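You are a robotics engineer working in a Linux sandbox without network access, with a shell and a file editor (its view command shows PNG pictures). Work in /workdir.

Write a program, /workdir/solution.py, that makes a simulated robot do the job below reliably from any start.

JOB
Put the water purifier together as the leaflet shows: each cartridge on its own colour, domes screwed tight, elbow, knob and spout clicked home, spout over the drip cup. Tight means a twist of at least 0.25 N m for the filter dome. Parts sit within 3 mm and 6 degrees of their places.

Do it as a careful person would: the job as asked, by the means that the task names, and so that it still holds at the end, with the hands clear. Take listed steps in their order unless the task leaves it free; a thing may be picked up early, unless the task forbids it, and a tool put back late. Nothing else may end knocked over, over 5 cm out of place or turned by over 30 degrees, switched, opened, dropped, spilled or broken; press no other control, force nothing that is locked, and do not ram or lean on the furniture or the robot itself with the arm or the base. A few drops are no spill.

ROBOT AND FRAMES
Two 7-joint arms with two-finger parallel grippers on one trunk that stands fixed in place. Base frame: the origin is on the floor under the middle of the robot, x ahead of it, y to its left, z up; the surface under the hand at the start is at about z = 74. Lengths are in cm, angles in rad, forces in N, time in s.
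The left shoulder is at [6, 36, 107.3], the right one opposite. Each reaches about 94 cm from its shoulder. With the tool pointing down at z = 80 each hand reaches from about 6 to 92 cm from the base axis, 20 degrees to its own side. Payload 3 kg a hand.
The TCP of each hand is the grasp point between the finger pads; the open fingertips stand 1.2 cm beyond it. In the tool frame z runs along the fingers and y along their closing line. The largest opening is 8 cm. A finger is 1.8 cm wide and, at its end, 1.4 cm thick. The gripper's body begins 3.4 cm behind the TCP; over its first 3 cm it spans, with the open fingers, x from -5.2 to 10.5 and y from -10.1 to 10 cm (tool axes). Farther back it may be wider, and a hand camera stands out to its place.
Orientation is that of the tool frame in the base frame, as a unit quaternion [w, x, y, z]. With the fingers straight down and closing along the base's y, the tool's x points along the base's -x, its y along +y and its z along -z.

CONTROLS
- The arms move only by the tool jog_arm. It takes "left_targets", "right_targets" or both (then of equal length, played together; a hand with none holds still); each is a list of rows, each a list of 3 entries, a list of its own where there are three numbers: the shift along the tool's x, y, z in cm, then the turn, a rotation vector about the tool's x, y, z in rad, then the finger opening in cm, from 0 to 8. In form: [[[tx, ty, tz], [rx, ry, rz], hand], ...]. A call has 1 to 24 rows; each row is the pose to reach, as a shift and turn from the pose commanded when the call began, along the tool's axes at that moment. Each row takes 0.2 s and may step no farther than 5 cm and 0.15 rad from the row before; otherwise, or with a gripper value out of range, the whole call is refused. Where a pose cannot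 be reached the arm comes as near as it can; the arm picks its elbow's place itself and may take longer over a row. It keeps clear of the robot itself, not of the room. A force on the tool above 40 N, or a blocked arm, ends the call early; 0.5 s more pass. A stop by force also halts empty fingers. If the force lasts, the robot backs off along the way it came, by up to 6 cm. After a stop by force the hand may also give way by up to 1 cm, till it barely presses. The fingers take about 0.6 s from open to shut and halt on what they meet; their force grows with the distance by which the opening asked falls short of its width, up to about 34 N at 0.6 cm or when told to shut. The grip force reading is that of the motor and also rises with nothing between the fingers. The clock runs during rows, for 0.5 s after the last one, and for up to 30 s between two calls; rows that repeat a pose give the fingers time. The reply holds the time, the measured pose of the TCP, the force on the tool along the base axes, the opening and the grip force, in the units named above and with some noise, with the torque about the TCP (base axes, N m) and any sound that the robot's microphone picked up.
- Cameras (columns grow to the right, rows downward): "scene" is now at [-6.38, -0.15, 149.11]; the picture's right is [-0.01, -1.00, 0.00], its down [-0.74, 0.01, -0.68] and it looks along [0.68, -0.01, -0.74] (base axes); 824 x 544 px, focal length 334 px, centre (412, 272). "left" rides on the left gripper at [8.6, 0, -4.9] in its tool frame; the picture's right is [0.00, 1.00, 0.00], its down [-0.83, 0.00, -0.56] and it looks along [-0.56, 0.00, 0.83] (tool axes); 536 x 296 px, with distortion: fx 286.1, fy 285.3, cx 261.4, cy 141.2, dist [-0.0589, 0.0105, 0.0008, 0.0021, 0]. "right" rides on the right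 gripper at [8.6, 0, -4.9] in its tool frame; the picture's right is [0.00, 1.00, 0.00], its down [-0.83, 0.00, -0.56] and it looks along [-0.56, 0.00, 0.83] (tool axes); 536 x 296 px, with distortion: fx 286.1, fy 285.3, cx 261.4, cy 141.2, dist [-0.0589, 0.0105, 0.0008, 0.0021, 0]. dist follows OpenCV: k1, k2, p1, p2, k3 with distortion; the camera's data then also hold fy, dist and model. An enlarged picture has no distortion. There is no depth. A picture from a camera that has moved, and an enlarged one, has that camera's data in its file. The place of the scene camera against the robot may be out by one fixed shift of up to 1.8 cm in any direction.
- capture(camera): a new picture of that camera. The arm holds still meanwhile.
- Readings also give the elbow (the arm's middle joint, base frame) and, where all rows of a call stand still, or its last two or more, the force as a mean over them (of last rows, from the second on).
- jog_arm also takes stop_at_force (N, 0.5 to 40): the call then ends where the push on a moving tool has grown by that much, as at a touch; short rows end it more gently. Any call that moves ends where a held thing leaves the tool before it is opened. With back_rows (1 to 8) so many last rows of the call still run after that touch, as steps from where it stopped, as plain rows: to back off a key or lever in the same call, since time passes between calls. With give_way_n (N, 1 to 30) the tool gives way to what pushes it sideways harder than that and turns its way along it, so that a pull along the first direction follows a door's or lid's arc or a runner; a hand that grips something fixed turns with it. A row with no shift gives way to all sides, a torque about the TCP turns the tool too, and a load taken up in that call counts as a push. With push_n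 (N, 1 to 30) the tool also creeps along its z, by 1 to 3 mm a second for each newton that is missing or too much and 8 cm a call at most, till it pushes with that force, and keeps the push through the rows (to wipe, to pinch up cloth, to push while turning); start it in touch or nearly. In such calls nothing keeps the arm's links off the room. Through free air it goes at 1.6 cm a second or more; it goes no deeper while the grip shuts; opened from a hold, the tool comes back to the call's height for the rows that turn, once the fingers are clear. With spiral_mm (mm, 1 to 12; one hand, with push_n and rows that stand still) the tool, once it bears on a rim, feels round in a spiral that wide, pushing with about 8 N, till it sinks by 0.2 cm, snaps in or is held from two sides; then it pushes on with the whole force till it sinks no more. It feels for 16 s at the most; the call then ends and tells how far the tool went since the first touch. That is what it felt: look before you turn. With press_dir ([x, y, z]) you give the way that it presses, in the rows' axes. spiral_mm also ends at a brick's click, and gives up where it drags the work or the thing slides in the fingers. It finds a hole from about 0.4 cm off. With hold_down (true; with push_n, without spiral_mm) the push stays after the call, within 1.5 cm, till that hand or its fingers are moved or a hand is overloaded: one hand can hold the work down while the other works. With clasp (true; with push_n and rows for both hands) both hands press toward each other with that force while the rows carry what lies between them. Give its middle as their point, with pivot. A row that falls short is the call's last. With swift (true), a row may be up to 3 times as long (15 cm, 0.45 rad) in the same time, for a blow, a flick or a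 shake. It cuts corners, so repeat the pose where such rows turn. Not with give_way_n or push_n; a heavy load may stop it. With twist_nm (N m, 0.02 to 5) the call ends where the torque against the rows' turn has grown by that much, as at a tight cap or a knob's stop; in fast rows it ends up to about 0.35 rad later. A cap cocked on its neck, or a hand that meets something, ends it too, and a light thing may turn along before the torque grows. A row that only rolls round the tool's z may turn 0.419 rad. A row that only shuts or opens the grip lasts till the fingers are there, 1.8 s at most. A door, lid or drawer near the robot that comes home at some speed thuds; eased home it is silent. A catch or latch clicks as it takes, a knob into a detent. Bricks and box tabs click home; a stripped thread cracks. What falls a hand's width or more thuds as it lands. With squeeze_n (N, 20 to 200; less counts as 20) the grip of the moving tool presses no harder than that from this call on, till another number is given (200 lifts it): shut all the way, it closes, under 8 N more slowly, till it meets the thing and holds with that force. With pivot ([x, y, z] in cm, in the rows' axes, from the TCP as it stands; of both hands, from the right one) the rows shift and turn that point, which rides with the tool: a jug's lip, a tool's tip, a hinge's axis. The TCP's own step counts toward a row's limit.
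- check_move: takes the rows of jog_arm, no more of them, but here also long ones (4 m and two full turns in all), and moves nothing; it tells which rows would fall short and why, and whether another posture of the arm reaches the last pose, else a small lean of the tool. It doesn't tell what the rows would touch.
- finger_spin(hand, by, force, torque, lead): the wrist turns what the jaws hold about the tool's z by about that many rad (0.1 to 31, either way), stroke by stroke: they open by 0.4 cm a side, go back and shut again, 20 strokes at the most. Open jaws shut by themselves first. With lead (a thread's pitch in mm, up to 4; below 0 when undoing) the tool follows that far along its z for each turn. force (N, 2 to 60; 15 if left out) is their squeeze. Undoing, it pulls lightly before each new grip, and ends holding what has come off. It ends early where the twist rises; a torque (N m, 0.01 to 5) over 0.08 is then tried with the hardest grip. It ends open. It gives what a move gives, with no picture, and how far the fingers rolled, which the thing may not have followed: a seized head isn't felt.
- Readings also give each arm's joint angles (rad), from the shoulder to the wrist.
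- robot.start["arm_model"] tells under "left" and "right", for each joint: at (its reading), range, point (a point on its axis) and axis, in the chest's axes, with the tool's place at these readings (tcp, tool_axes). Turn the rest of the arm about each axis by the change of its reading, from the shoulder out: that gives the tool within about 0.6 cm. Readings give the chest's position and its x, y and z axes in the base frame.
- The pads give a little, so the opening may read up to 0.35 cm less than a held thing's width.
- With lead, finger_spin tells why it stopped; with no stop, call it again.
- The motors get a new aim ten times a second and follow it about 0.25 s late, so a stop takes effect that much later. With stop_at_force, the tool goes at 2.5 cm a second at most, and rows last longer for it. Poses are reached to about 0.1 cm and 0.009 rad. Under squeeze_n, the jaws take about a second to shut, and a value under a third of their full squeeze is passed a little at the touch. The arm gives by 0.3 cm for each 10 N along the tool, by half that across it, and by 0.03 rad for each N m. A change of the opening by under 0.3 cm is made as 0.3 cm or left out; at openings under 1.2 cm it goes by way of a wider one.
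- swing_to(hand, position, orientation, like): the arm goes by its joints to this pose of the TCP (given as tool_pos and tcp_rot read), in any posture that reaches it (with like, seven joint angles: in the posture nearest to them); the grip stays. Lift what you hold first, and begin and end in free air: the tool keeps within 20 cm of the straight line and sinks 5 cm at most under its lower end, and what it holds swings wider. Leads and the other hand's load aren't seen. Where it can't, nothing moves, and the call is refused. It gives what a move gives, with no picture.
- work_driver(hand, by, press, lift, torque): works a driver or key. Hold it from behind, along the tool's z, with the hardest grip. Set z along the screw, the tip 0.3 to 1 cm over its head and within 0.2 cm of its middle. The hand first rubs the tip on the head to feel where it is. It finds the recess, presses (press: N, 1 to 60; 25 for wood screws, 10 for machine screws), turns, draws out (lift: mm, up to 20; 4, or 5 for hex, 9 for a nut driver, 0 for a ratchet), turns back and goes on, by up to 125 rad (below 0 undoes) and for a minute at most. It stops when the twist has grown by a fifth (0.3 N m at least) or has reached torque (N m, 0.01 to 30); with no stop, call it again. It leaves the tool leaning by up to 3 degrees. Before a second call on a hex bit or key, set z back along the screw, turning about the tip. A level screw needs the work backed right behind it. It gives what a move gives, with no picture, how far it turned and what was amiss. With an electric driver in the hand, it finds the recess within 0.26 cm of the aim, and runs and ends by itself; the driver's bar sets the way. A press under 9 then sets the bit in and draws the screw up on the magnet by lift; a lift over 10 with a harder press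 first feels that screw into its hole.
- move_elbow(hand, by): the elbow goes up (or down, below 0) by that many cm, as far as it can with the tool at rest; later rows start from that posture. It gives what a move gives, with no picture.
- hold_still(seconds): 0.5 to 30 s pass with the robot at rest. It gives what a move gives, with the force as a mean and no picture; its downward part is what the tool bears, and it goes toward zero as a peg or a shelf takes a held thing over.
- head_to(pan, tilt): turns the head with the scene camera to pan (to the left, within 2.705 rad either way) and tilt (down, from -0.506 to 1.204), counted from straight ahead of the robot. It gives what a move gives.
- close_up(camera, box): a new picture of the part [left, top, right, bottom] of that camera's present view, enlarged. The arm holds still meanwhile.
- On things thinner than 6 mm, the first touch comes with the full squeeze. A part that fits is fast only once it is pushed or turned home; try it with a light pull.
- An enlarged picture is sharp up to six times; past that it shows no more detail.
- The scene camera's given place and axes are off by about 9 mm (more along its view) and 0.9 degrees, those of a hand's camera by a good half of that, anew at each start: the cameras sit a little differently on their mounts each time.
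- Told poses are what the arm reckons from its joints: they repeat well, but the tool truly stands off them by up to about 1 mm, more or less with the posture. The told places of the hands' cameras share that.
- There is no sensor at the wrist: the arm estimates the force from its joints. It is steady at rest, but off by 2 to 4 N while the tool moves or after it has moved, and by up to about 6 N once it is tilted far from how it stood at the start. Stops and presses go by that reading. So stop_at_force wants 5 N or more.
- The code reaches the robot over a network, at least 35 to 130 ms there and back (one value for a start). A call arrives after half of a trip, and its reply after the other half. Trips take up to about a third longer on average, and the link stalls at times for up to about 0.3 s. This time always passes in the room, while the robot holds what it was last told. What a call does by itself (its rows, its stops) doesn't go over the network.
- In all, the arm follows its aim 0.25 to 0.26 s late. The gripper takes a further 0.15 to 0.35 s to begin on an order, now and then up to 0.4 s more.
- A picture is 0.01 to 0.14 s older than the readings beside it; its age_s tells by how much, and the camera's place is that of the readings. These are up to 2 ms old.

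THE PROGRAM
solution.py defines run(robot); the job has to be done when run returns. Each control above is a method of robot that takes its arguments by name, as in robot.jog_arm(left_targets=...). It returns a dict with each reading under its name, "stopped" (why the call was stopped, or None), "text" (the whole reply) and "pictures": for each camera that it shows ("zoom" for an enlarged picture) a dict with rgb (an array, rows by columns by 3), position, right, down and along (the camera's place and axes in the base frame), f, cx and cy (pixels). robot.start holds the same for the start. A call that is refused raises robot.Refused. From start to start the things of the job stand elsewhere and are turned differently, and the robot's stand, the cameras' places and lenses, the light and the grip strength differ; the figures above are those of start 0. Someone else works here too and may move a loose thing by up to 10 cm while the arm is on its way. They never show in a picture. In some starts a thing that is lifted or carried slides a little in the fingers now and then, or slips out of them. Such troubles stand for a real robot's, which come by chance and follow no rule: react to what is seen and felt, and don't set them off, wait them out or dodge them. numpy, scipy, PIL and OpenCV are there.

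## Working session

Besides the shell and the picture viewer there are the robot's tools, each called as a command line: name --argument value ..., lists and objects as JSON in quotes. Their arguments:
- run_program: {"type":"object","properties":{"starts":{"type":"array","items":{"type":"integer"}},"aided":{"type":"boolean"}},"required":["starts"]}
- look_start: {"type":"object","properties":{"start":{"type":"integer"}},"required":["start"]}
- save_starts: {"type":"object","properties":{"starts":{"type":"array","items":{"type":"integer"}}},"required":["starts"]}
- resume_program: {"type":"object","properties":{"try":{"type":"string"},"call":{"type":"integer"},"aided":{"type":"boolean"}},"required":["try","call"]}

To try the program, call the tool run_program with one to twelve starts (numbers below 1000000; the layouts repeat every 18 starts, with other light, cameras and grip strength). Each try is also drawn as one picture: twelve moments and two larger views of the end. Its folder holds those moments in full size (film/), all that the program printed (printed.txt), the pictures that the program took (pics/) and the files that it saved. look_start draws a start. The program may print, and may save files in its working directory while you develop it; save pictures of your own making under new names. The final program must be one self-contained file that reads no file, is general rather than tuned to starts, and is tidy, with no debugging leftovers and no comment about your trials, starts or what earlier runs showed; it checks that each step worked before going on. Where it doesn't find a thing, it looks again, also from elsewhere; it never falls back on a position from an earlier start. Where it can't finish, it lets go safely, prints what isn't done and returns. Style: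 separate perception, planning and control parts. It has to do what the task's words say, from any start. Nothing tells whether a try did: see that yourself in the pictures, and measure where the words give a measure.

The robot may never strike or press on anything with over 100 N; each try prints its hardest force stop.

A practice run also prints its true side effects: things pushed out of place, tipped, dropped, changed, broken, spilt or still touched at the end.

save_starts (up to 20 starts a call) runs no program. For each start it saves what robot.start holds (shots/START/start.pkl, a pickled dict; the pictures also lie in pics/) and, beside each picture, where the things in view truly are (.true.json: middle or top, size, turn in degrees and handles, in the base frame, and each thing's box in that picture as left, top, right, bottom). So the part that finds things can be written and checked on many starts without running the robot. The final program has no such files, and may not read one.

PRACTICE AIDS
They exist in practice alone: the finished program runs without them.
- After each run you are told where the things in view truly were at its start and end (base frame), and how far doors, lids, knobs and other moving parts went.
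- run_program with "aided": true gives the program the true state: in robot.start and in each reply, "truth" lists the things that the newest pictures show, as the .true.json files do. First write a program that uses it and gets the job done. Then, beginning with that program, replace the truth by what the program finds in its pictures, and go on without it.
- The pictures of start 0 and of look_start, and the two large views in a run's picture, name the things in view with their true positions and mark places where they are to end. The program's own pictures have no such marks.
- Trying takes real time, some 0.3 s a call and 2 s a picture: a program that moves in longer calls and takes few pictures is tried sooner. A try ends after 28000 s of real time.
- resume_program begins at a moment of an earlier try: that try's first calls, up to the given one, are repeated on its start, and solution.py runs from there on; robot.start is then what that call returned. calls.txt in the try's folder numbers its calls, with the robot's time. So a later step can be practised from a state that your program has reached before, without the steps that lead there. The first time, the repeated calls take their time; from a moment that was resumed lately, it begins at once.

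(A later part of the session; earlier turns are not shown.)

```bash
cd /workdir; cat src/c_parts.py; sed -n 1,60p src/f_arm.py
```

```text
# ======================================================================================
# The kit: what its parts look like, how they come to rest and how they can be gripped
# ======================================================================================

# Places on the purifier's base, from the middle of its footprint: x to the right, y to the back.
DECK = 2.8
NECKS = [pose((x, 4.5, 4.6)) for x in (-10, 0, 10)]
ELBOW_SOCKET, SPOUT_SOCKET = pose((-11.5, -5.3, 4.2)), pose((11.5, -5.3, 4.2))
KNOB_STEM, CUP_RIM = pose((-4.5, -5.3, 3.2)), pose((4.0, -5.3, DECK))
PAINT_RADII = (3.1, 3.7)
RING_PLACES = [pose((x, 0, 1.5)) for x in (-7.5, 0, 7.5)]
BOARD_HOLES = [pose((x, 0, 1.75)) for x in (14.8, 20.0, 25.2)]
BLOCK_HOLES = [pose((0, y, 2.17)) for y in (-3.35, 3.35)]
RING_RADIUS, RING_WALL = 2.55, 0.52
CARTRIDGE_HEIGHT, DOME_HEIGHT, CUP_HEIGHT, GRID_STEP = 8.5, 12.4, 1.8, 0.6
DOME_SINK = 1.3                           # how far a dome goes down its neck
THREAD, LEAD = 0.92, 0.3 / (2 * np.pi)    # how much of that it is screwed, and how much for each radian


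def base_shape():
    shape = Shape(blur=0.15).box((-14.85, -9.35, 0), (14.85, 9.35, DECK), "deck", sharp=False)
    solids = [cuboid((-15, -9.5, 0), (15, 9.5, DECK - 0.2))]
    for neck in NECKS:
        for radius in PAINT_RADII:
            shape.circle(radius, -1.78, neck)
        shape.lathe([(2.27, -1.8), (2.27, -0.2), (2.1, 0), (0, 0)], None, neck, soft=(0, 1))
        shape.lathe([(0.55, 0), (0.55, 1.2), (0.3, 1.6), (0, 1.6)], None, neck, soft=(0, 1))
        solids += [cylinder(2.27, -1.8, 0, neck), cylinder(0.55, 0, 1.6, neck)]
    for socket in (ELBOW_SOCKET, SPOUT_SOCKET):
        shape.lathe([(1.2, -1.4), (1.2, 0), (0.85, 0), (0.62, -0.3), (0.62, -1.4)], None, socket, soft=(3, 4))
        solids.append(cylinder(1.2, -1.4, 0, socket))
    shape.lathe([(1.3, -0.4), (1.3, 0), (0.4, 0), (0.4, 0.9), (0.25, 1.1), (0, 1.1)], None, KNOB_STEM, soft=(2, 3))
    shape.lathe([(3.2, 0), (3.2, 0.5), (3.0, 0.5), (2.8, 0)], None, CUP_RIM, soft=(0, 3))
    return shape.finish(*solids, cylinder(1.3, -0.4, 0, KNOB_STEM), cylinder(0.4, 0, 1.1, KNOB_STEM),
                        cylinder(3.2, 0, 0.5, CUP_RIM))


def holed(shape, holes):
    for hole in holes:
        shape.circle(0.65, 0, hole)
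    return shape.finish()


def board_shape():
    shape = Shape().box((-11.2, -4, 0), (33.8, 4, 0.6), "wood").box((12.3, -2.5, 0), (27.6, 2.5, 1.75), "wood")
    for y in (-1.1, 1.1):
        shape.box((-10.7, y - 0.35, 0), (10.7, y + 0.35, 1.5))
    return holed(shape, BOARD_HOLES)


def ring_shape():
    angles = np.linspace(0, 2 * np.pi, 9)
    profile = [(RING_RADIUS + RING_WALL / 2 * np.cos(a), RING_WALL / 2 * (1 + np.sin(a))) for a in angles]
    shape = Shape(ROUND).lathe(profile, soft=(1, 2, 3, 5, 6, 7, 8))
    around = np.linspace(0, 2 * np.pi, SKIN_COUNT, endpoint=False)
    shape.add_skin(RING_RADIUS * np.column_stack([np.cos(around), np.sin(around), 0 * around]) + 0.5 * EZ, "black")
    return shape.finish(cylinder(RING_RADIUS + RING_WALL / 2, 0, RING_WALL))


def cartridge_shape(end_colour, side_colour):
    top = CARTRIDGE_HEIGHT
    shape = Shape(ROUND).lathe([(1.85, 0), (1.85, top - 0.1)], side_colour, soft=(1,))
    shape.lathe([(1.85, top - 0.1), (1.77, top), (0.78, top)], end_colour, soft=(0,))
    shape.lathe([(1.85, 0), (0.78, 0)], end_colour, soft=(0,))
    shape.lathe([(0.78, top), (0.62, top - 0.25), (0.62, 0.25), (0.78, 0)], soft=(0, 1, 2, 3))
    return shape.finish(cylinder(1.85, 0, top))


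def stopper_shape():
    profile = [(0, -1), (0.4, -1), (0.56, -0.8), (0.56, 0), (1.5, 0), (1.5, 0.4), (0.65, 0.4), (0.65, 1.5),
               (0.52, 1.65), (0, 1.65)]
    return Shape(ROUND).lathe(profile, "blue", soft=(2, 7)).finish(
        cylinder(0.45, -1, 0), cylinder(1.5, 0, 0.4), cylinder(0.62, 0.4, 1.62))


def dome_shape():
    shape = Shape(ROUND).lathe([(2.3, 1.8), (2.3, 0), (2.79, 0), (2.79, 1.8), (2.3, 1.8)], "white", soft=(4,))
    shape.lathe([(2.5, 1.8), (2.5, 9.86)], "glass", soft=(0, 1), opaque=False)
    shape.lathe([(0, 9.86), (2.71, 9.86), (2.71, 12.0), (2.41, DOME_HEIGHT), (0, DOME_HEIGHT)], "white", soft=(2,))
    return shape.finish(cylinder(2.77, 0, DOME_HEIGHT))


def knob_shape():
    shape = Shape(ROUND).lathe([(0.42, 1.2), (0.42, 0), (1.46, 0), (1.46, 1.75), (1.17, 1.95), (0, 1.95)], "red",
                              soft=(0, 3))
    return shape.finish(cylinder(1.46, 0, 1.95))


def elbow_shape():
    outlet = frame_along(EX, (0, 0, 2.2))
    shape = Shape().lathe([(0, -1.2), (0.45, -1.2), (0.59, -0.9), (0.59, 0), (1.05, 0), (1.05, 3.03), (0.8, 3.3),
                           (0, 3.3)], "blue", soft=(2,))
    shape.lathe([(0.8, 0.7), (0.8, 2.4), (0.67, 2.4)], "blue", outlet, soft=(0, 2))
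    shape.lathe([(0.67, 2.4), (0.67, 2.8), (0, 2.8)], "white", outlet, soft=(0,))
    return shape.finish(cylinder(0.55, -1.2, 0), cylinder(1.05, 0, 3.3), cylinder(0.78, 0, 2.8, outlet))


def cup_shape():
    profile = [(0, 0), (2.7, 0), (2.7, CUP_HEIGHT), (2.4, CUP_HEIGHT), (2.4, 0.4), (0, 0.4)]
    return Shape(ROUND).lathe(profile, "slate").finish(cylinder(2.7, 0, CUP_HEIGHT))


def grid_shape():
    profile = [(0, 0), (2.3, 0), (2.3, GRID_STEP), (2.7, GRID_STEP), (2.7, 0.9), (0.6, 0.9), (0.6, 2.0), (0.48, 2.15),
               (0, 2.15)]
    shape = Shape(12).lathe(profile, "metal", soft=(1, 2, 5, 6))
    for frame, z in itertools.product(spin(np.arange(12) * np.pi / 6), (0, 0.9)):
        shape.circle(0.22, z, frame @ pose((1.47, 0, 0)))
    return shape.finish(cylinder(2.3, 0, GRID_STEP), cylinder(2.7, GRID_STEP, 0.9), cylinder(0.6, 0.9, 2.15))


def spout_shape():
    shape = Shape(blur=0.3).lathe([(0, -1.2), (0.4, -1.2), (0.55, -0.9), (0.55, 0), (2.1, 0), (2.1, 0.32), (1.15, 0.32),
                           (1.15, 2.23), (0.9, 2.43), (0, 2.43)], "metal", soft=(2, 3, 6, 7))
    rise = [(1.95 * (1 - np.cos(a)), 0, 8.55 + 1.95 * np.sin(a)) for a in np.radians([0, 30, 60, 90])]
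    fall = [(6.26 + 1.24 * np.sin(a), 0, 9.26 + 1.24 * np.cos(a)) for a in np.radians([0, 45, 90])]
    line = np.array([(0, 0, 2.43), *rise, *fall, (7.5, 0, 8.15)])
    solids = [cylinder(0.5, -1.2, 0), cylinder(2.1, 0, 0.32), cylinder(1.15, 0.32, 2.43)]
    for index, (start, end) in enumerate(zip(line, line[1:])):
        frame, length = frame_along(end - start, start), norm(end - start)
        shape.lathe([(0.45, 0), (0.45, length)], "metal", frame, soft=(0,) if index == len(line) - 2 else (0, 1))
        solids.append(cylinder(0.45, 0, length, frame))
    return shape.finish(*solids)


# A grip: the tool's pose on the part, the width held, the opening to come and go with, how far the hand
# backs off along its fingers before it rises, how much it is disliked, and whether it may put the part home.
Grip = namedtuple("Grip", "frame width opening back cost final")
DOWN = pose(axes=np.diag([-1.0, 1.0, -1.0]))


def grip(height, lean, width, room, final=False, cost=0.0, out=0.0, side=0.0, bearing=0, back=0.0):
    """A grip across the part's axis. The hand leans from that axis by so many degrees, below 0 with its camera under."""
    frame = spin(np.radians(bearing)) @ pose((out * np.sign(lean), side, height)) @ spin(np.radians(lean), EY) @ DOWN
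    return Grip(frame, width, min(width + room, 8.0), back, cost, final)


def top_grips(heights, width, room, most=25):
    """Grips from above; heights gives the TCP's height for each lean."""
    return [grip(height, sign * lean, width, room, lean <= most)
            for lean, height in heights.items() for sign in ((1, -1) if lean else (1,))]


def side_grips(height, leans, width, room, **rest):
    return [grip(height, sign * lean, width, room, **rest) for lean in leans for sign in (1, -1)]


def lying_grips(rest, point, across, width, height):
    """Grips from above, only for moving a part that lies so: across a point of it, with the TCP that high over it."""
    side = unit((rest[:3, :3] @ across) * (1, 1, 0))
    place = inverse(rest) @ pose(apply(rest, np.array(point, float)), np.column_stack([np.cross(side, EZ), side, EZ]))
    grips = [grip(height + 0.008 * abs(lean), lean, width, 1.3, cost=1.5, bearing=bearing)
             for bearing in (0, 180) for lean in (0, -22, 25, 45)]
    return [each._replace(frame=place @ each.frame) for each in grips]


def tilted(degrees, axis=EY):
    return spin(np.radians(degrees), axis)


class Kind:
    """A kind of part: its shape, the ways it lies on a flat top, and its grips."""

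    def __init__(self, name, shape, rests=(np.eye(4),), grips=(), squeeze=20, usual=1, flops=(), plug=False,
                 reversible=False, slack=0.0):
        self.name, self.shape, self.grips, self.squeeze = name, shape, list(grips), squeeze
        self.slack = slack                                                # how far the fingers may graze its support
        self.plug = plug                                                  # it can stand in a hole
        self.rests = [self.grounded(rest) for rest in rests]
        self.usual_rests = self.rests[:usual]                             # the others come about only by a fall
        self.flops = [(self.grounded(rest), self.rests[index]) for rest, index in flops]   # let go so, it falls so
        self.symmetries = spin(np.arange(24 if shape.fold > 1 else 1) * np.pi / 12)
        if reversible:
            self.symmetries = np.vstack([self.symmetries, pose(2 * shape.centre) @ tilted(180) @ self.symmetries])

    def grounded(self, rest):
        """The pose moved so that the part's middle is over the origin and its lowest point at height 0."""
        return pose((*-apply(rest, self.shape.centre)[:2], -apply(rest, self.shape.hull)[:, 2].min())) @ rest

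    def headings(self, rest, step):
        """The turns about the vertical that make a rest pose look different."""
        fold = self.shape.fold if abs(rest[2, 2]) > 0.999 else 1
        return spin(np.arange(0, 2 * np.pi / fold - 1e-6, step))


def cartridge_kind(colour, side_colour):
    grips = top_grips({0: 7.3, 20: 7.3}, 3.7, 2.0) + side_grips(6.6, (45, 60, 90), 3.7, 2.0, cost=0.3)
    return Kind(f"{colour} cartridge", cartridge_shape(colour, side_colour), [tilted(0), tilted(90)], grips,
                reversible=True)


def elbow_grips():
    grips = []
    for (bearing, side), shy in itertools.product(((90, -0.875), (-90, 0.875)), (0, 0.3)):
        place = dict(width=3.85, room=1.4, bearing=bearing, side=side)
        grips += [grip(2.6, 0, final=True, **place)] * (not shy)
        grips += [grip(2.3, lean, out=0.7 + shy, final=lean in (-38, -45), cost=0.5 + 3 * shy, **place)
                  for lean in (65, 45, -38, -45, -55)]
        grips += [grip(2.2, lean, out=0.6 + shy, cost=3 * shy, **place) for lean in (90, -90, 115, -70)]
    for lying in ELBOW_RESTS:
        grips += lying_grips(lying, (2.15, 0, 2.2), EZ, 1.6, 0.35) + lying_grips(lying, (0, 0, 0.35), EX, 2.1, 0.35)
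        grips += lying_grips(lying, (0, 0, 1.05), EZ, 4.5, 0.35)
    return grips


def spout_grips():
    grips = []
    for bearing in (0, 180):
        grips.append(Grip(pose((0.3, 0, 9.3)) @ tilted(bearing, EZ) @ DOWN, 0.9, 3.0, 0.0, 0.0, True))
        grips += [grip(4.6, lean, 0.9, 2.2, out=0.3, bearing=bearing + 90, back=4.0)
                  for lean in (-45, -55, -65, 70, 100, -100, 125)]
    for lying in SPOUT_RESTS:
        grips += lying_grips(lying, (3.4, 0, 10.5), EZ, 0.9, 0.9) + lying_grips(lying, (0, 0, 7.2), EX, 0.9, 0.5)
        grips += lying_grips(lying, (0, 0, 1.45), EX, 2.3, 0.1)
    return grips


def neck_grips():
    grips = [grip(0.1, lean, 4.5, 2.0, bearing=bearing) for bearing in range(0, 360, 30) for lean in (0, -20, 20)]
    return [each._replace(frame=neck @ each.frame) for neck in NECKS for each in grips]


ELBOW_RESTS = [tilted(90 * side, EX) @ tilted(-5 * side, EZ) for side in (1, -1)]
SPOUT_RESTS = [tilted(99, EX), tilted(-99, EX)]
BASE = Kind("purifier base", base_shape(), squeeze=200, grips=neck_grips())
BOARD = Kind("board", board_shape())
BLOCK = Kind("block", holed(Shape().box((-4, -5.5, 0), (4, 5.5, 2.17), "wood"), BLOCK_HOLES))
LEAFLET = Kind("leaflet", Shape().box((-21, 0, -0.3), (21, 30, 0), "white").finish(), [tilted(60, EX)])
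RING = Kind("sealing ring", ring_shape(), squeeze=200, slack=0.6,
            grips=[grip(1.27, 0, 0.45, 0.85, final=True, side=side) for side in (RING_RADIUS, -RING_RADIUS)])
CARTRIDGES = {colour: cartridge_kind(colour, side)
              for colour, side in (("white", "felt"), ("black", "black"), ("orange", "orange"))}
STOPPER = Kind("stopper", stopper_shape(), [tilted(0), tilted(43), tilted(127), tilted(180)],
               top_grips({0: 1.75, 20: 1.98, 40: 2.0}, 1.3, 1.5, most=40)
               + side_grips(0.2, (82, 97, 112, 135), 3.0, 1.6, out=0.35, cost=0.5),
               squeeze=200, usual=3, flops=[(tilted(62), 1)])
DOME = Kind("filter dome", dome_shape(), [tilted(0), tilted(90.3), tilted(180)],
            top_grips({0: 11.1, 20: 11.1}, 5.4, 2.0, most=0) + side_grips(10.9, (35, 45, 60), 5.4, 2.0)
            + side_grips(6.0, (65, 90, 115, 130), 5.0, 2.2, cost=0.5) + side_grips(1.2, (135,), 5.6, 2.0, cost=0.5)
            + side_grips(10.9, (75, 90, 115), 5.4, 1.6, cost=1.5) + side_grips(1.0, (65, 90, 115), 5.6, 1.6, cost=1.5)
            + side_grips(3.5, (90,), 5.0, 1.6, cost=1.0) + side_grips(8.3, (90,), 5.0, 1.6, cost=1.0),
            squeeze=200, usual=2)
KNOB = Kind("knob", knob_shape(), [tilted(0), tilted(90), tilted(180)],
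            top_grips({0: 1.45, 12: 1.6, 25: 1.7, 45: 1.7}, 2.9, 1.6)
            + [grip(2.25, lean, 2.9, 1.4, cost=2.0, out=0.5) for lean in (0, -15, -25)]
            + side_grips(0.9, (60, 90), 2.9, 1.6, out=0.2, cost=0.5) + side_grips(0.3, (135,), 2.9, 1.6, cost=0.5),
            squeeze=200)
ELBOW = Kind("hose elbow", elbow_shape(), ELBOW_RESTS, elbow_grips(), squeeze=200, usual=2, plug=True)
CUP = Kind("drip cup", cup_shape(), [tilted(0), tilted(90), tilted(180)],
           top_grips({0: 1.95, 12: 2.1, 25: 2.2, 45: 1.7}, 5.4, 1.6) + side_grips(0.1, (135,), 5.4, 1.6, cost=0.5))
GRID = Kind("drip grid", grid_shape(), [tilted(0), tilted(151)],
            top_grips({0: 2.25, 12: 2.4, 25: 2.5, 45: 2.55}, 1.2, 1.8)
            + side_grips(0.5, (105, 120), 5.4, 1.6, out=0.3, cost=0.5), squeeze=200, flops=[(tilted(62), 0)])
SPOUT = Kind("spout", spout_shape(), SPOUT_RESTS, spout_grips(), squeeze=200, usual=2, plug=True)
KIT = [*CARTRIDGES.values(), *[DOME] * 3, *[RING] * 3, ELBOW, *[STOPPER] * 3, KNOB, CUP, GRID, SPOUT]
# ======================================================================================
# The arms: kinematics, and the balls that wrap them
# ======================================================================================

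CAMERA_MOUNT = pose((8.6, 0, -4.9), np.array([(0, 1, 0), (-0.8265, 0, -0.563), (-0.563, 0, 0.8265)]).T)
EASY_POSTURE = np.array([0, 0.1, 0, 2.1, 0, 1.0, -0.8])
JOINT_WEIGHTS = np.array([1.0, 1.0, 1.0, 0.8, 0.5, 0.5, 0.35])

# Balls in the tool's frame as x, y, z and radius: the gripper's body, its block, the camera and the wrist.
HAND_BALLS = np.array([(0, y, -5.6, 2.25) for y in np.linspace(-8.3, 8.3, 11)]
                      + [(0, y, -7.6, 3.2) for y in np.linspace(-7.3, 7.3, 7)]
                      + [(-4.2, y, z, 1.25) for y in (-0.8, 0.8) for z in (-5.9, -7.6)]
                      + [(8.76, 0, -5.15, 1.9), (6.5, 0, -7.0, 1.3), (4.5, 0, -8.5, 1.6), (0, 0, -13, 4.8)]
                      + [(0, y, -12.6, 2.6) for y in (-6.5, 6.5)])
# Balls of one finger, with y counted from its pad.
FINGER_BALLS = np.array([(x, y, 0.9, 0.33) for x in (-0.6, 0, 0.6) for y in (0.33, 1.05)]
                        + [(x, 0.72, 0.0, 0.72) for x in (-0.25, 0.25)]
                        + [(0, 1.0, -1.1, 1.0), (0, 1.45, -2.3, 1.25)])


def gripper_balls(opening):
    """The balls of both fingers and of the hand in the tool's frame, for one opening or for each of several."""
    finger = FINGER_BALLS + np.multiply.outer(opening, [(0, 0.5, 0, 0)])
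    body = np.broadcast_to(HAND_BALLS, np.shape(opening) + HAND_BALLS.shape)
    return np.concatenate([finger, finger * (1, -1, 1, 1), body], -2)


def finger_solids(tool, opening):
    """The fingers as the hand's own camera sees them."""
    solids = []
    for side in (tool, tool @ spin(np.pi)):
        pad = side @ pose((0, opening / 2, 0))
        solids += [cuboid((-0.95, 0, -0.8), (0.95, 1.45, 1.25), pad), cuboid((-1.1, 0.3, -3.4), (1.1, 2.4, -0.8), pad)]
    return solids


def pose_errors(wanted, actual):
    """Shifts in m and turns in rad from the actual poses to the wanted ones."""
    twist = wanted[..., :3, :3] @ np.swapaxes(actual[..., :3, :3], -1, -2)
    sine = (twist - np.swapaxes(twist, -1, -2))[..., (2, 0, 1), (1, 2, 0)] / 2
    angle = np.arctan2(norm(sine), (np.trace(twist, axis1=-2, axis2=-1) - 1) / 2)
    return np.concatenate([(wanted - actual)[..., :3, 3] / 100, unit(sine) * angle[..., None]], -1)


class Arm:
    """One arm's kinematics. Postures are seven joint angles, or stacks of them."""

    def __init__(self, model, chest, inward):
        self.at, self.limits = np.array(model["at"]), np.array(model["range"]).T
        self.points, self.axes = apply(chest, model["point"]), unit(model["axis"]) @ chest[:3, :3].T
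        self.tool_at = chest @ pose(model["tcp"], turn(turn_vector(np.transpose(model["tool_axes"]))))
        self.screws = np.zeros((7, 4, 4))
        self.screws[:, :3, :3] = np.cross(np.eye(3), self.axes[:, None])
        self.screws[:, :3, 3] = np.cross(self.points, self.axes)
        self.shoulder = self.points[0]
        self.column = [cylinder(8.0, -34, 6, pose(self.shoulder)), cylinder(11.0, -34, -26, pose(self.shoulder))]
        self.links, self.balls = self.wrapping(inward)

    def wrapping(self, inward):
        """The balls round the arm at the model's posture, and the link that carries each."""
```

```bash
cd /workdir; cat src/j_sight.py; cat src/z_dev.py
```

```text
# ======================================================================================
# Perception: choosing where to look, and keeping the world up to date
# ======================================================================================

BASE_MARKS = np.array([frame[:3, 3] for frame in (*NECKS, ELBOW_SOCKET, SPOUT_SOCKET, KNOB_STEM, CUP_RIM)])
WORK_AREA = np.array([(x, y, z) for x in (-58, 45) for y in (-36, 32) for z in (0, 8)])      # round the base
ON_THE_TABLE = np.array([1, 1, 0.01, 3e-4, 3e-4, 0.1])       # how the base's pose may be off, for each cm of shift


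class Sight:
    """Finds things with all three cameras."""

    def __init__(self, rig, world, planner):
        self.rig, self.world, self.planner = rig, world, planner

    # ---- Views ----

    def go_and_look(self, points, distance, hands=HANDS, earlier=(), then=None, thing=None, apart=0.6):
        """Takes a hand to where it sees the points well; returns that hand."""
        choices = []
        for hand in sorted(hands, key=lambda hand: hand != self.rig.busy_hand):
            if not choices or choices[0][0] > 2.5:
                marks = points[spread_over(9, len(points))]
                cost, posture = self.planner.viewpoint(hand, marks, distance, earlier, then, thing, apart)
                choices.append((cost + 1.5 * (hand != self.rig.busy_hand), hand, posture))
        _, hand, posture = min(choices, key=lambda choice: choice[0])
        if posture is None:
            raise Setback("no place to look from")
        self.rig.travel(self.planner, hand, posture)
        return hand

    def focus(self, views, thing):
        """Lets everything but the thing hide what lies behind it in the views."""
        held = [solid for hand, load in self.rig.loads.items() if load
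                for solid in carried(self.rig.tool(hand) @ load.frame, load.thing.kind.shape.solids)]
        return [view.cover(self.world.obstacles(thing, *self.planner.held_things()), held) for view in views]

    def close_views(self, thing, visit=None):
        """Views of a part from two sides, taken on the way to a visit if one is planned."""
        hands, then, views = [visit.hand] if visit else HANDS, visit and visit.posture, []
        for _ in range(2):
            try:
                hands = [self.go_and_look(thing.hull, 14 + 1.5 * thing.kind.shape.size, hands, views, then, thing)]
            except Setback:
                if not views:
                    raise
                break
            views += self.focus([self.rig.hand_view(hands[0], thing.hull, 2.5)], thing)
        return views

    # ---- The base and the cameras ----

    def find_fixtures(self):
        """Finds the base, the leaflet and the table in a wide view."""
        world, view = self.world, self.rig.scene_view()
        if view.table_tone is None:
            view.learn_table_tone(flat_grid((40, -35), (85, 35), 1, TABLE_Z).reshape(-1, 3))
        world.things = [thing for thing in world.things if thing.kind is not LEAFLET]
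        if not (world.the(BASE) or find_fixture(world, BASE, view)):
            raise Setback("the purifier's base is not in sight")
        find_fixture(world, LEAFLET, view)
        find_table(world, view)
        return view

    def measure_base(self, hand, doubt, calibrating=False):
        """Measures the base from several sides. While calibrating, that also tells how the hand's camera sits."""
        world, camera = self.world, self.rig.cameras[hand] if calibrating else None
        base, views, close_ups, seen = world.the(BASE), [], [], []
        spread = ON_THE_TABLE * (3.0 if doubt else 0.04)
        for distance in (30, 22, 22, 24, 26, 28):
            view = self.rig.hand_view(self.go_and_look(apply(base.pose, BASE_MARKS), distance, [hand], views, apart=1.0))
            if view.table_tone is None:
                view.cover(claimed=world.solids()).learn_table_tone(world.table_points(0.7, 3))
            views += self.focus([view], base)
            match = best_fit(BASE.shape, self.guesses_round(base, max(doubt, 0.5)), [view], (0.3, 0.3, 0.3, 0.008, 0.008, 0.015), 3)
            log_match("calibrate", BASE, match, [view])  # DEV
            marks = apply(match.pose, BASE_MARKS)
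            marks = marks[view.shows(marks)]
            if match.score < LIKELY or not len(marks):
                continue
            for mark in marks[np.argsort(view.project(marks)[0][:, 0])][np.unique([0, len(marks) // 2, len(marks) - 1])]:
                close_ups += self.focus([self.rig.hand_view(hand, mark[None], 4.5)], base)
                near = refine(BASE.shape, match.pose, close_ups[-1:], (0.1, 0.1, 0.1, 0.002, 0.002, 0.004), reaches=(0.12, 0.08))
                seen.append(sightings(BASE.shape, near, close_ups[-1], 0.06))
            prior, doubt = pose((*base.pose[:2, 3], TABLE_Z), turn(turn_vector(base.pose[:3, :3])[2] * EZ)), 1.0
            world.move(base, adjust(BASE.shape, base.pose, seen, prior, spread, 1.0, camera))
            if len(close_ups) >= (11 if calibrating else 5):
                world.move(base, refine(BASE.shape, base.pose, close_ups, spread, prior, (0.12, 0.08, 0.06), camera))
                log_match("calibrated", BASE, judged(BASE.shape, base.pose, close_ups), close_ups)  # DEV
                if camera: say("mount", offset_of(camera.mount_error, np.eye(4), np.zeros(3)).round(3), "rms", [round(float(np.median(np.abs(misses(base.pose, s)))), 3) for s in seen])  # DEV
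                world.doubt = 0.0
                return
        raise Setback(f"the {hand} camera does not show the base well")

    def hands_by_nearness(self, thing):
        return sorted(HANDS, key=lambda hand: norm(self.rig.arms[hand].shoulder - thing.centre))

    def guesses_round(self, thing, reach):
        """The thing's pose, shifted and turned on its support by up to about that much."""
        shifts = flat_grid((-reach, -reach), (reach, reach), 0.4).reshape(-1, 3)
        turns = np.outer(np.linspace(-1, 1, 2 * int(reach) + 1) * 0.025 * int(reach), EZ)
        return nudged(thing.pose, np.array([(*shift, *twist) for shift in shifts for twist in turns]), thing.centre)

    def calibrate_scene(self, view):
        """Puts the scene camera right by the base, whose pose is known."""
        base = self.world.the(BASE)
        match = best_fit(BASE.shape, self.guesses_round(base, 6.0), [view], (0.4, 0.4, 0.5, 0.01, 0.01, 0.02), 2)
        adjust(BASE.shape, base.pose, [sightings(BASE.shape, match.pose, view, 0.1)], base.pose, np.zeros(6), 3, view.camera)
        refine(BASE.shape, base.pose, [view], np.zeros(6), camera=view.camera)
        log_match("scene", BASE, judged(BASE.shape, base.pose, [view]), [view])  # DEV

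    def survey(self):
        """The first look round: fixtures, cameras and parts."""
        world = self.world
        world.things, world.doubt = [], FIRST_DOUBT
        try:
            self.find_fixtures()
        finally:
            self.rig.park(self.planner)
        world.things = []
        self.find_fixtures()
        mosaic = self.rig.mosaic(apply(world.the(BASE).pose, WORK_AREA))
        wide = self.rig.scene_view()
        for hand in self.hands_by_nearness(world.the(BASE)):
            self.measure_base(hand, 1.5 * world.doubt, calibrating=True)
        self.calibrate_scene(mosaic)
        world.things = [world.the(BASE)]
        find_fixture(world, LEAFLET, wide)
        find_table(world, wide)
        for kind in (BOARD, BLOCK):
            find_fixture(world, kind, mosaic)
        self.read_paint(mosaic)
        find_parts(world, mosaic)
        fit_wall(world, mosaic)
        self.complete(mosaic)
        world.clutter = clutter_in(world, wide)

    def read_paint(self, view):
        """Reads which colour is painted round each neck."""
        base, tones = self.world.the(BASE), []
        circle = apply(spin(np.linspace(0, 2 * np.pi, 60)), np.array([np.mean(PAINT_RADII), 0, DECK - NECKS[0][2, 3]]))
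        for neck in NECKS:
            values, seen = view.cover(base.solids).tones_at(apply(base.pose @ neck, circle))
            tones.append(np.median(values[seen] if seen.any() else values, 0))
        brightness, warmth, _ = np.transpose(tones)
        orange = int(warmth.argmax())
        black, white = sorted(set(range(3)) - {orange}, key=lambda index: brightness[index])
        self.world.paint = {black: "black", white: "white", orange: "orange"}

    # ---- Parts ----

    def complete(self, view, fallen=False):
        """Checks the doubtful parts from close by, and looks from above for those that the view did not show."""
        world = self.world
        spots = world.table_points(3.0, 1.0)
        spots = spots[(np.abs(apply(inverse(world.the(BASE).pose), spots) - WORK_AREA.mean(0)) < np.ptp(WORK_AREA, axis=0))
                      .all(1) & (norm(spots - world.the(BASE).centre) < 62)]
        unseen = np.where(view.cover(world.obstacles()).shows(spots + EZ / 2), 0.1, 1.0)
        unseen *= np.where(np.min([distances(solid, spots + 0.2 * EZ) for solid in world.solids()], 0) > 0, 1, 0.1)
        unseen *= ramp(norm(spots - world.the(BASE).centre), 75, 35)
        for _ in range(16):
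            for part in world.parts:
                if part.score < SURE and not self.inspect(part):
                    world.discard(part)
            find_parts(world, view, fallen)
            if any(part.score < SURE for part in world.parts):
                continue
            if not world.missing():
                return
            near = norm(spots[:, None] - spots) < 13
            patch = near[(near @ unseen).argmax()]
            try:
                view = self.rig.hand_view(self.go_and_look(spots[patch], 32), spots[patch], 4)
            except Setback:
                unseen[patch] *= 0.1
                continue
            unseen[view.cover(world.obstacles()).shows(spots + EZ / 2)] *= 0.05
            unseen[patch] *= 0.5
            find_parts(world, view, fallen)

    def review(self):
        """Checks from afar where everything is, and finds again what has moved."""
        world = self.world
        self.rig.park(self.planner)
        mosaic = self.rig.mosaic(apply(world.the(BASE).pose, WORK_AREA))
        for kind in (BASE, BOARD, BLOCK):
            fixture = world.the(kind)
            if fixture is None or fixture.score < SURE or self.contradicts(mosaic, fixture):
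                find_fixture(world, kind, mosaic)
                if kind is BASE:
                    self.measure_base(self.hands_by_nearness(fixture)[0], 1.0)
                    fixture.score = 1.0
        for part in world.parts:
            if self.contradicts(mosaic, part, 0.25 if part.home else 0.4):
                part.score = 0.0
            if part.home and part.score < SURE:
                self.check_seat(part)
        world.mirages = []
        self.complete(mosaic, fallen=True)

    def inspect(self, thing, visit=None):
        """Measures a part's pose in two close views; tells whether it was there."""
        views = self.close_views(thing, visit)
        match = local_fit(self.world, thing, views)
        log_match("inspect", thing.kind, match, views)  # DEV
        if not borne_out(thing.kind.shape, match, views):
            return False
        thing.pose, thing.score = match.pose, 1.0
        return True

    def refresh(self, thing, visit):
        """Measures a part on the way to a visit, and any other that seems to have moved."""
        thing.score = 0.0
        self.inspect(thing, visit)
        self.watch(self.rig.busy_hand)
        for part in self.world.parts:
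            if part.score < SURE and (part is thing or not self.inspect(part)):
                raise Setback(f"the {part.kind.name} is not where it was")

    def watch(self, hand):
        """Takes a wide look, and comes to doubt the loose parts that it should show and does not."""
        view, held = self.rig.hand_view(hand), self.planner.held_things()
        for part in self.world.parts:
            if not part.home and part not in held and norm(part.centre - view.eye) < 50:
                match = judged(part.kind.shape, part.pose, self.focus([view], part), 0.25)
                if match.share > 0.6 and match.score < .25: say('watch', DEVLOG['n'], part.kind.name, '%.2f' % match.score)  # DEV
                if match.share > 0.6 and match.score < 0.4 * LIKELY:
                    part.score = 0.0

    # ---- Checks ----

    def match_in(self, views, thing, spread=0.15):
        """How a thing's pose fits the views, once it has been put right a little."""
        shape, sway = thing.kind.shape, spread / thing.kind.shape.size
        match = judged(shape, refine(shape, thing.pose, self.focus(views, thing), np.repeat([spread, sway], 3)), views)
        log_match("glance", thing.kind, match, views, thing.pose)  # DEV
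        return match

    def contradicts(self, view, thing, tolerance=0.4):
        """Whether the view shows the thing's place, and the thing is not there."""
        shape, match = thing.kind.shape, self.match_in([view], thing)
        absent = match.score < 0.7 * LIKELY and snugness(shape, match.pose, [view]) < 0.5
        return match.share > 0.3 and (absent or norm(apply(match.pose, shape.centre) - thing.centre) > tolerance)

    def confirm(self, hand, thing):
        """Makes sure that a thing is still where it was measured."""
        if self.contradicts(self.rig.hand_view(hand, thing.hull), thing):
            thing.score = 0.0
            raise Setback(f"the {thing.kind.name} has moved")

    def check_seat(self, part):
        """Measures a fitted part against the base from two sides; if it is off its place, it counts as loose again."""
        base, shape, views = self.world.the(BASE), part.kind.shape, self.close_views(part)
        self.measure_seat(self.rig.busy_hand, base, np.array([*part.centre[:2], TABLE_Z + DECK]))
        match = seated_fit(shape, part.pose, self.focus(views, part))
        offset = misplacement(shape, match.pose, part.pose)
        log_match("check", part.kind, match, views, part.pose)  # DEV
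        astray = norm(offset[:3]) > 0.35 or norm(offset[3:]) > np.radians(6)
        if match.share > 0.4 and (astray or snugness(shape, match.pose, views) < 0.4):
            part.home, part.pose, part.score = None, match.pose, 0.0
        else:
            part.score = 1.0

    def measure_load(self, hand):
        """Measures how the part sits in the fingers."""
        load, tool = self.rig.loads[hand], self.rig.tool(hand)
        shape = load.thing.kind.shape
        view = self.rig.hand_view(hand, apply(tool @ load.frame, shape.hull))
        view.told = inverse(tool) @ view.told
        match = held_fit(shape, load.frame, view)
        log_match("in hand", load.thing.kind, match, [view], load.frame)  # DEV
        if snugness(shape, match.pose, [view]) > 0.4:
            self.rig.loads[hand] = load._replace(frame=match.pose)

    def measure_seat(self, hand, seat, around):
        """Measures a seat's pose round a point, as the hand sees it past its load."""
        shape, spread = seat.kind.shape, (0.1, 0.1, 0.002, 0, 0, 0.002)
        views = self.focus([self.rig.hand_view(hand, around + flat_grid((-3, -3), (3, 3), 3).reshape(-1, 3), 3)], seat)
        fits = [refine(shape, seat.pose, views, spread)]
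        if snugness(shape, fits[0], views) < 0.7:
            fits += [refine(shape, pose(shift) @ seat.pose, views, spread) for shift in 0.35 * np.array([EX, EY, -EX, -EY])]
        frame = max(fits, key=lambda frame: snugness(shape, frame, views) + 0.08 * (frame is fits[0]))
        log_match("seat", seat.kind, judged(shape, frame, views), views, seat.pose)  # DEV
        if snugness(shape, frame, views) > 0.6:
            self.world.move(seat, frame)
# development logging (not part of the final program)
import pickle, time, os, json
DEVLOG = dict(t0=time.time(), pics=[], matches=[], truth=[], calls=0, quiet=False, file=None, n=0)
def say(*a):
    if DEVLOG['file'] is None: DEVLOG['file'] = open('log.txt' if os.path.basename(os.path.dirname(os.getcwd())) == 'runs' else '/tmp/devlog.txt', 'w')
    print('%4.0f' % (time.time() - DEVLOG['t0']), *a, file=DEVLOG['file'], flush=True)
def in_run(): return os.path.basename(os.path.dirname(os.getcwd())) == 'runs'
def log_call(name, a, r):
    h = a.get('hand') or ('left' if 'left_targets' in a else 'right')
    extra = ' '.join(l for l in r['text'].split('head pan, tilt')[-1].split('\n')[1:] if 'picture' not in l)[:260]
    opts = {k: v for k, v in a.items() if 'targets' not in k and k not in ('hand', 'position', 'orientation', 'like')}
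    say('   ', name[:5], h[0], len(a.get(h + '_targets', [])) or '', opts or '', r[h + '_tool_pos'], 'F', r[h + '_ft_force'], 'w', r[h + '_width'], extra)
    if r.get('truth'): DEVLOG['truth'] = r['truth']
def log_picture(p, cam, rig):
    if not in_run(): return
    DEVLOG['n'] += 1; os.makedirs('v', exist_ok=True)
    d = {k: v for k, v in p.items() if k != 'rgb'}
    d.update(jpg=cv2.imencode('.jpg', np.asarray(p['rgb']), [cv2.IMWRITE_JPEG_QUALITY, 96])[1], cam=cam, tool={h: rig.tool(h) for h in HANDS}, q={h: rig.posture(h) for h in HANDS}, width={h: rig.width(h) for h in HANDS},
             mount=rig.cameras[cam].mount_error, tone=rig.cameras[cam].table_tone, world=dump_world(DEVLOG['world']) if 'world' in DEVLOG else None)
    pickle.dump(d, open('v/%03d.pkl' % DEVLOG['n'], 'wb'))
def dump_world(W):
    return dict(things=[(t.kind.name, t.pose) for t in W.things], homes=[t.home and [s is t.home for s in DEVLOG['job'].tactics.steps].index(True) for t in W.things], table=W.table, bounds=W.table_bounds, walls=[tuple(s) for s in W.walls], clutter=[tuple(s) for s in W.clutter])
def log_match(tag, kind, m, views, ref=None):
    c = apply(m.pose, kind.shape.centre); tilt = np.degrees(np.arccos(np.clip(m.pose[2, 2], -1, 1)))
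    e = sum(evidence(kind.shape, m.pose[None], v, .1) for v in views); e = ''.join(str(min(9, int(10 * x))) for x in e[0, 0] / (e[1, 0] + 1e-9))
    s = '' if ref is None else 'moved %s' % np.round(offset_of(m.pose, ref, kind.shape.centre) * [1, 1, 1, 57, 57, 57], 2).tolist()
    say('%s #%d %s %.2f sh%.2f sn%.2f e%s %s tilt %.0f' % (tag, DEVLOG['n'], kind.name, m.score, m.share, snugness(kind.shape, m.pose, views), e, np.round(c, 2).tolist(), tilt), s)
    if not in_run() or (tag == 'find' and m.score < .28): return
    for i, v in enumerate(views[-2:]):
        uv = v.project(apply(m.pose, kind.shape.hull))[0]; c = (np.clip(uv.min(0), 0, [v.width, v.height]) + np.clip(uv.max(0), 0, [v.width, v.height])) / 2
        r = max(20, .65 * np.max(np.clip(uv.max(0), 0, [v.width, v.height]) - np.clip(uv.min(0), 0, [v.width, v.height]))); k = 150 / r
        im = cv2.warpAffine(v.rgb, np.array([[k, 0, 150 - k * c[0]], [0, k, 150 - k * c[1]]]), (300, 300))
        ed = kind.shape.outline(apply(inverse(m.pose), v.eye)); P = apply(m.pose, ed[:, :3]); uv, d = v.project(P)
        for u, ok in zip(uv, v.shows(P)):
            if np.abs(u).max() < 9000: cv2.circle(im, tuple(np.round(((u - c) * k + 150) * 4).astype(int)), 3, (0, 255, 0) if ok else (255, 0, 255), -1, cv2.LINE_AA, 2)
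        cv2.putText(im, '%s %d %.2f' % (tag, DEVLOG['n'] - len(views[-2:]) + 1 + i, m.score), (3, 292), 0, .55, (255, 255, 0), 1)
        DEVLOG['calls'] += 1; os.makedirs('m', exist_ok=True); cv2.imwrite('m/%04d_%s_%03d_%s.jpg' % (DEVLOG['calls'], tag.replace(' ', ''), DEVLOG['n'], kind.name.split()[-1]), im[..., ::-1])
def restore(rig, world, run):
    "skips the survey: world and camera calibration from an earlier run of the same start"
    import glob
    kinds = {k.name: k for k in KIT + [BASE, BOARD, BLOCK, LEAFLET]}; folder = glob.glob('/workdir/runs/%s*' % run)[0]
    d = pickle.load(open(folder + '/world.pkl', 'rb')); world.doubt = 0
    world.things = [Thing(kinds[k], T) for k, T in d['things']]; world.table = d['table']; world.table_bounds = d['bounds']
    world.walls = [Solid(*s) for s in d['walls']]; world.clutter = [Solid(*s) for s in d['clutter']]; world.paint = {0: 'white', 1: 'black', 2: 'orange'}
    for t, h in zip(world.things, d['homes']): t.home = h
    if 'cams' in d:
        for c, (m, t) in d['cams'].items(): rig.cameras[c].mount_error, rig.cameras[c].table_tone = m, t
        return
    for f in sorted(glob.glob(folder + '/v/*.pkl')):
        p = pickle.load(open(f, 'rb')); rig.cameras[p['cam']].mount_error, rig.cameras[p['cam']].table_tone = p['mount'], p['tone']
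def snapshot(job, name):
    d = dump_world(job.world); d['cams'] = {c: (k.mount_error, k.table_tone) for c, k in job.rig.cameras.items()}
    pickle.dump(d, open(name, 'wb'))
def log_plan(step, cost, thing, visit, berth, goal):
    say('PLAN', step.kind.name, '|', thing.kind.name, '%.1f' % cost, visit.hand, 'grip', ([g is visit.grip for g in thing.kind.grips] + [True]).index(True), 'lean %.0f' % np.degrees(np.arccos(np.clip(-visit.tool[2, 2], -1, 1))),
        'STROKE' if visit.grip is TIPS else '', 'goal' if berth is goal else (berth.rest[:3, 3].round(1).tolist(), berth.seat and berth.seat.kind.name), 'clock', DEVLOG['job'].rig.readings['clock'])
def log_setback(e):
    import traceback; say('SETBACK', e if isinstance(e, Setback) else traceback.format_exc())
def log_end(job):
    snapshot(job, 'end.pkl')
    import resource; r = resource.getrusage(resource.RUSAGE_SELF); print('%.0f s, cpu %.0f, %d MB' % (time.time() - DEVLOG['t0'], r.ru_utime, r.ru_maxrss / 1024), 'pics', DEVLOG['n'])
def revive(robot, run, n):
    "a Job with the world as it was at picture n of a run (for resume_program)"
    import glob
    folder = glob.glob('/workdir/runs/%s*' % run)[0]; S = pickle.load(open('/workdir/shots/0/start.pkl', 'rb'))
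    for k in ('arm_model', 'pictures'):
        if not robot.start.get(k) or k == 'pictures': robot.start[k] = S[k]
    job = Job(robot); restore(job.rig, job.world, run); job.tactics = Tactics(job.world, job.planner)
    d = pickle.load(open(folder + '/v/%03d.pkl' % n, 'rb'))['world']; kinds = {k.name: k for k in KIT + [BASE, BOARD, BLOCK, LEAFLET]}
    job.world.things = [Thing(kinds[k], T) for k, T in d['things']]
    for t, h in zip(job.world.things, d['homes']): t.home = None if h is None else job.tactics.steps[h]
    return job
```

```bash
cd /workdir; cat exp/p1.py | head -90; cat exp/main_screw.py; grep -nE "PLAN|SETBACK" runs/034_start55/log.txt | tail -22 | cut -c1-200
```

```text
"offline planner test on the surveyed worlds"
from data import *
KINDS={k.name:k for k in KIT+[BASE,BOARD,BLOCK,LEAFLET]}
class State:
    def __init__(s): s.arms=ARMS; s.loads={h:None for h in HANDS}; s.busy_hand='right'; s.q={h:PARKED.copy() for h in HANDS}
    def posture(s,h): return s.q[h]
def world_of(n):
    d=pickle.load(open(f'/workdir/exp/world{n}.pkl','rb')); W=World(); W.doubt=0
    W.things=[Thing(KINDS[k],T) for k,T in d['things']]; W.table=d['table']; W.table_bounds=d['bounds']; W.walls=[Solid(*s) for s in d['walls']]; W.clutter=[Solid(*s) for s in d['clutter']]
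    return W
def lean(T): return int(np.degrees(np.arccos(np.clip(-T[2,2],-1,1))))
def test(n,stop=None,noise=0):
    W=world_of(n); W.paint={0:'white',1:'black',2:'orange'}; S=State(); P=Planner(W,S); TT=Tactics(W,P); out=[]; t0=time.time(); N=0
    rng=np.random.default_rng(noise)
    for t in W.parts:
        if noise: t.pose=nudged(t.pose,np.r_[rng.normal(size=2)*.08,0,0,0,rng.normal()*.01],t.centre)
    for i,k in enumerate(W.missing()): W.things.append(Thing(k,W.the(BASE).pose@pose((-12-8*i,-25.5,0))@k.rests[0]))
    for si,step in enumerate(TT.steps):
        s=step.kind.name[-5:]+':'; plain=True
        for k in range(16):
            goal=TT.goal_of(step); m=TT.next_move(step,goal)
            if m is None:
                t=[t for t in TT.loose() if t.kind is step.kind][0]; plain=False
                if stop and stop in t.kind.name: return W,P,TT,t,goal
                s+='FAIL(picks %d ends %d at %s tilt %d)'%(len(P.picks(t)),len(P.visits(t,goal.release[None],[g for g in t.kind.grips if g.final])[0]),t.centre.round(),180-lean(t.pose)); break
            if os.environ.get('V'): print('%.0f'%(time.time()-t0),step.kind.name,'|',m.thing.kind.name,m.thing.centre.round(),m.berth.rest[:3,3].round(),'%.0f'%m.cost,m.visit.grip is TIPS,flush=True)
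            t,pick,b=m.thing,m.visit,m.berth; N+=1; S.q[pick.hand]=pick.posture; S.busy_hand=pick.hand
            if t.kind is not step.kind: s+='[%s]'%t.kind.name[-5:]; plain=False
            if k==0: s+='%.0f'%m.cost
            if pick.grip is TIPS:
                s+='~%d'%lean(pick.tool); t.pose=blend(t.pose,b.rest,[.5 if t.kind is DOME else .9])[0]; plain=False; continue
            if t.kind is BASE: s+='HAUL%.1f'%norm(b.rest[:3,3]-t.pose[:3,3]); W.move(t,b.rest); continue
            s+='%s%d%s'%(pick.hand[0],lean(pick.tool),'' if b is goal else 'H' if b.seat else 'T')
            if pick.cost>6: s+='!%.0f'%pick.cost; plain=False
            if b is goal: break
            t.pose=b.rest
        else: s+='LOOP'; plain=False; t=[t for t in TT.loose() if t.kind is step.kind][0]
        t.pose=goal.rest; t.home=step
        if not plain or k>2: out.append(s)
    print(n,'%.0fs %d moves'%(time.time()-t0,N),' '.join(out),flush=True)
def load_world(d):
    W=World(); W.doubt=0
    W.things=[Thing(KINDS[k],T) for k,T in d['things']]; W.table=d['table']; W.table_bounds=d['bounds']; W.walls=[Solid(*s) for s in d['walls']]; W.clutter=[Solid(*s) for s in d['clutter']]
    for t,h in zip(W.things,d.get('homes',[])): t.home=h
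    return W
def load_view(run,n):
    d=pickle.load(open(glob.glob(f'/workdir/runs/{run}*/v/{n:03d}.pkl')[0],'rb')); d['rgb']=cv2.imdecode(d['jpg'],1); cam=Camera(); cam.mount_error=d['mount']; cam.table_tone=d['tone']
    S=State(); S.q=d['q']; W=load_world(d['world']); return View(d,cam,body_of(d,d['cam'])),W,S,d
if __name__=='__main__':
    for n in eval(sys.argv[1]): test(n,noise=int(sys.argv[2]) if len(sys.argv)>2 else 0)
def run(robot):
    job = revive(robot, '028_start59', 174); rig, W, hand = job.rig, job.world, 'right'
    step = job.tactics.open_steps()[0]; goal = job.tactics.goal_of(step); print(step.kind.name, goal.release[:3, 3])
    part = min(job.tactics.loose(DOME), key=lambda t: abs(t.pose[2, 2] - 1)); g = DOME.grips[0]
    rig.loads[hand] = Load(part, g, inverse(g.frame)); rig.busy_hand = hand; rig.openings[hand] = 0.0
    tool = unspun(goal.release, rig.tool(hand) @ inverse(g.frame)) @ g.frame
    print(job.skills.screw(hand, tool), rig.readings['clock'])
    job.skills.let_go(hand, tool, goal); part.home = step; job.sight.check_seat(part); print(part.home is step)
565:1310 PLAN filter dome | filter dome 8.7 right grip 8 lean 30  ([39.6, -0.5, 74.0], None) clock 740.6
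587:1382 PLAN filter dome | filter dome 0.9 right grip 0 lean 0  goal clock 781.6
679:1818 PLAN filter dome | filter dome 11.7 right grip 11 lean 1  ([33.4, -0.5, 76.8], None) clock 917.6
702:1887 PLAN filter dome | filter dome 5.8 right grip 8 lean 30  ([39.6, -0.5, 74.0], None) clock 957.8
725:1950 PLAN filter dome | filter dome 1.0 right grip 0 lean 0  goal clock 995.8
800:2326 PLAN filter dome | filter dome 26.0 right grip 35 lean 25 STROKE ([55.8, -68.9, 76.9], None) clock 1115.5
812:2370 PLAN filter dome | filter dome 15.6 right grip 19 lean 22  ([35.2, 3.9, 76.8], None) clock 1142.1
834:2435 PLAN filter dome | filter dome 5.8 right grip 7 lean 31  ([39.6, -0.5, 74.0], None) clock 1181.8
857:2496 PLAN filter dome | filter dome 1.0 right grip 0 lean 0  goal clock 1219.6
942:2920 PLAN knob | knob 4.0 left grip 3 lean 25  goal clock 1352.3
975:3036 PLAN hose elbow | hose elbow 17.0 left grip 78 lean 1  ([38.8, 0.5, 75.0], None) clock 1410.8
996:3096 PLAN hose elbow | hose elbow 9.8 left grip 12 lean 52  ([56.7, -2.7, 76.2], 'block') clock 1447.7
1020:3160 PLAN hose elbow | hose elbow 1.9 left grip 19 lean 0  goal clock 1489.0
1053:3253 PLAN drip cup | drip cup 3.4 right grip 2 lean 12  goal clock 1539.5
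1079:3314 SETBACK no drip grid can be seen
1119:3374 SETBACK no drip grid can be taken to its place
1149:3405 SETBACK no drip grid can be taken to its place
1179:3438 SETBACK no drip grid can be taken to its place
1211:3480 SETBACK the drip grid is not where it was
1244:3519 SETBACK the drip grid is not where it was
1398:3783 SETBACK no drip grid can be taken to its place
1431:3841 SETBACK no drip grid can be taken to its place
```

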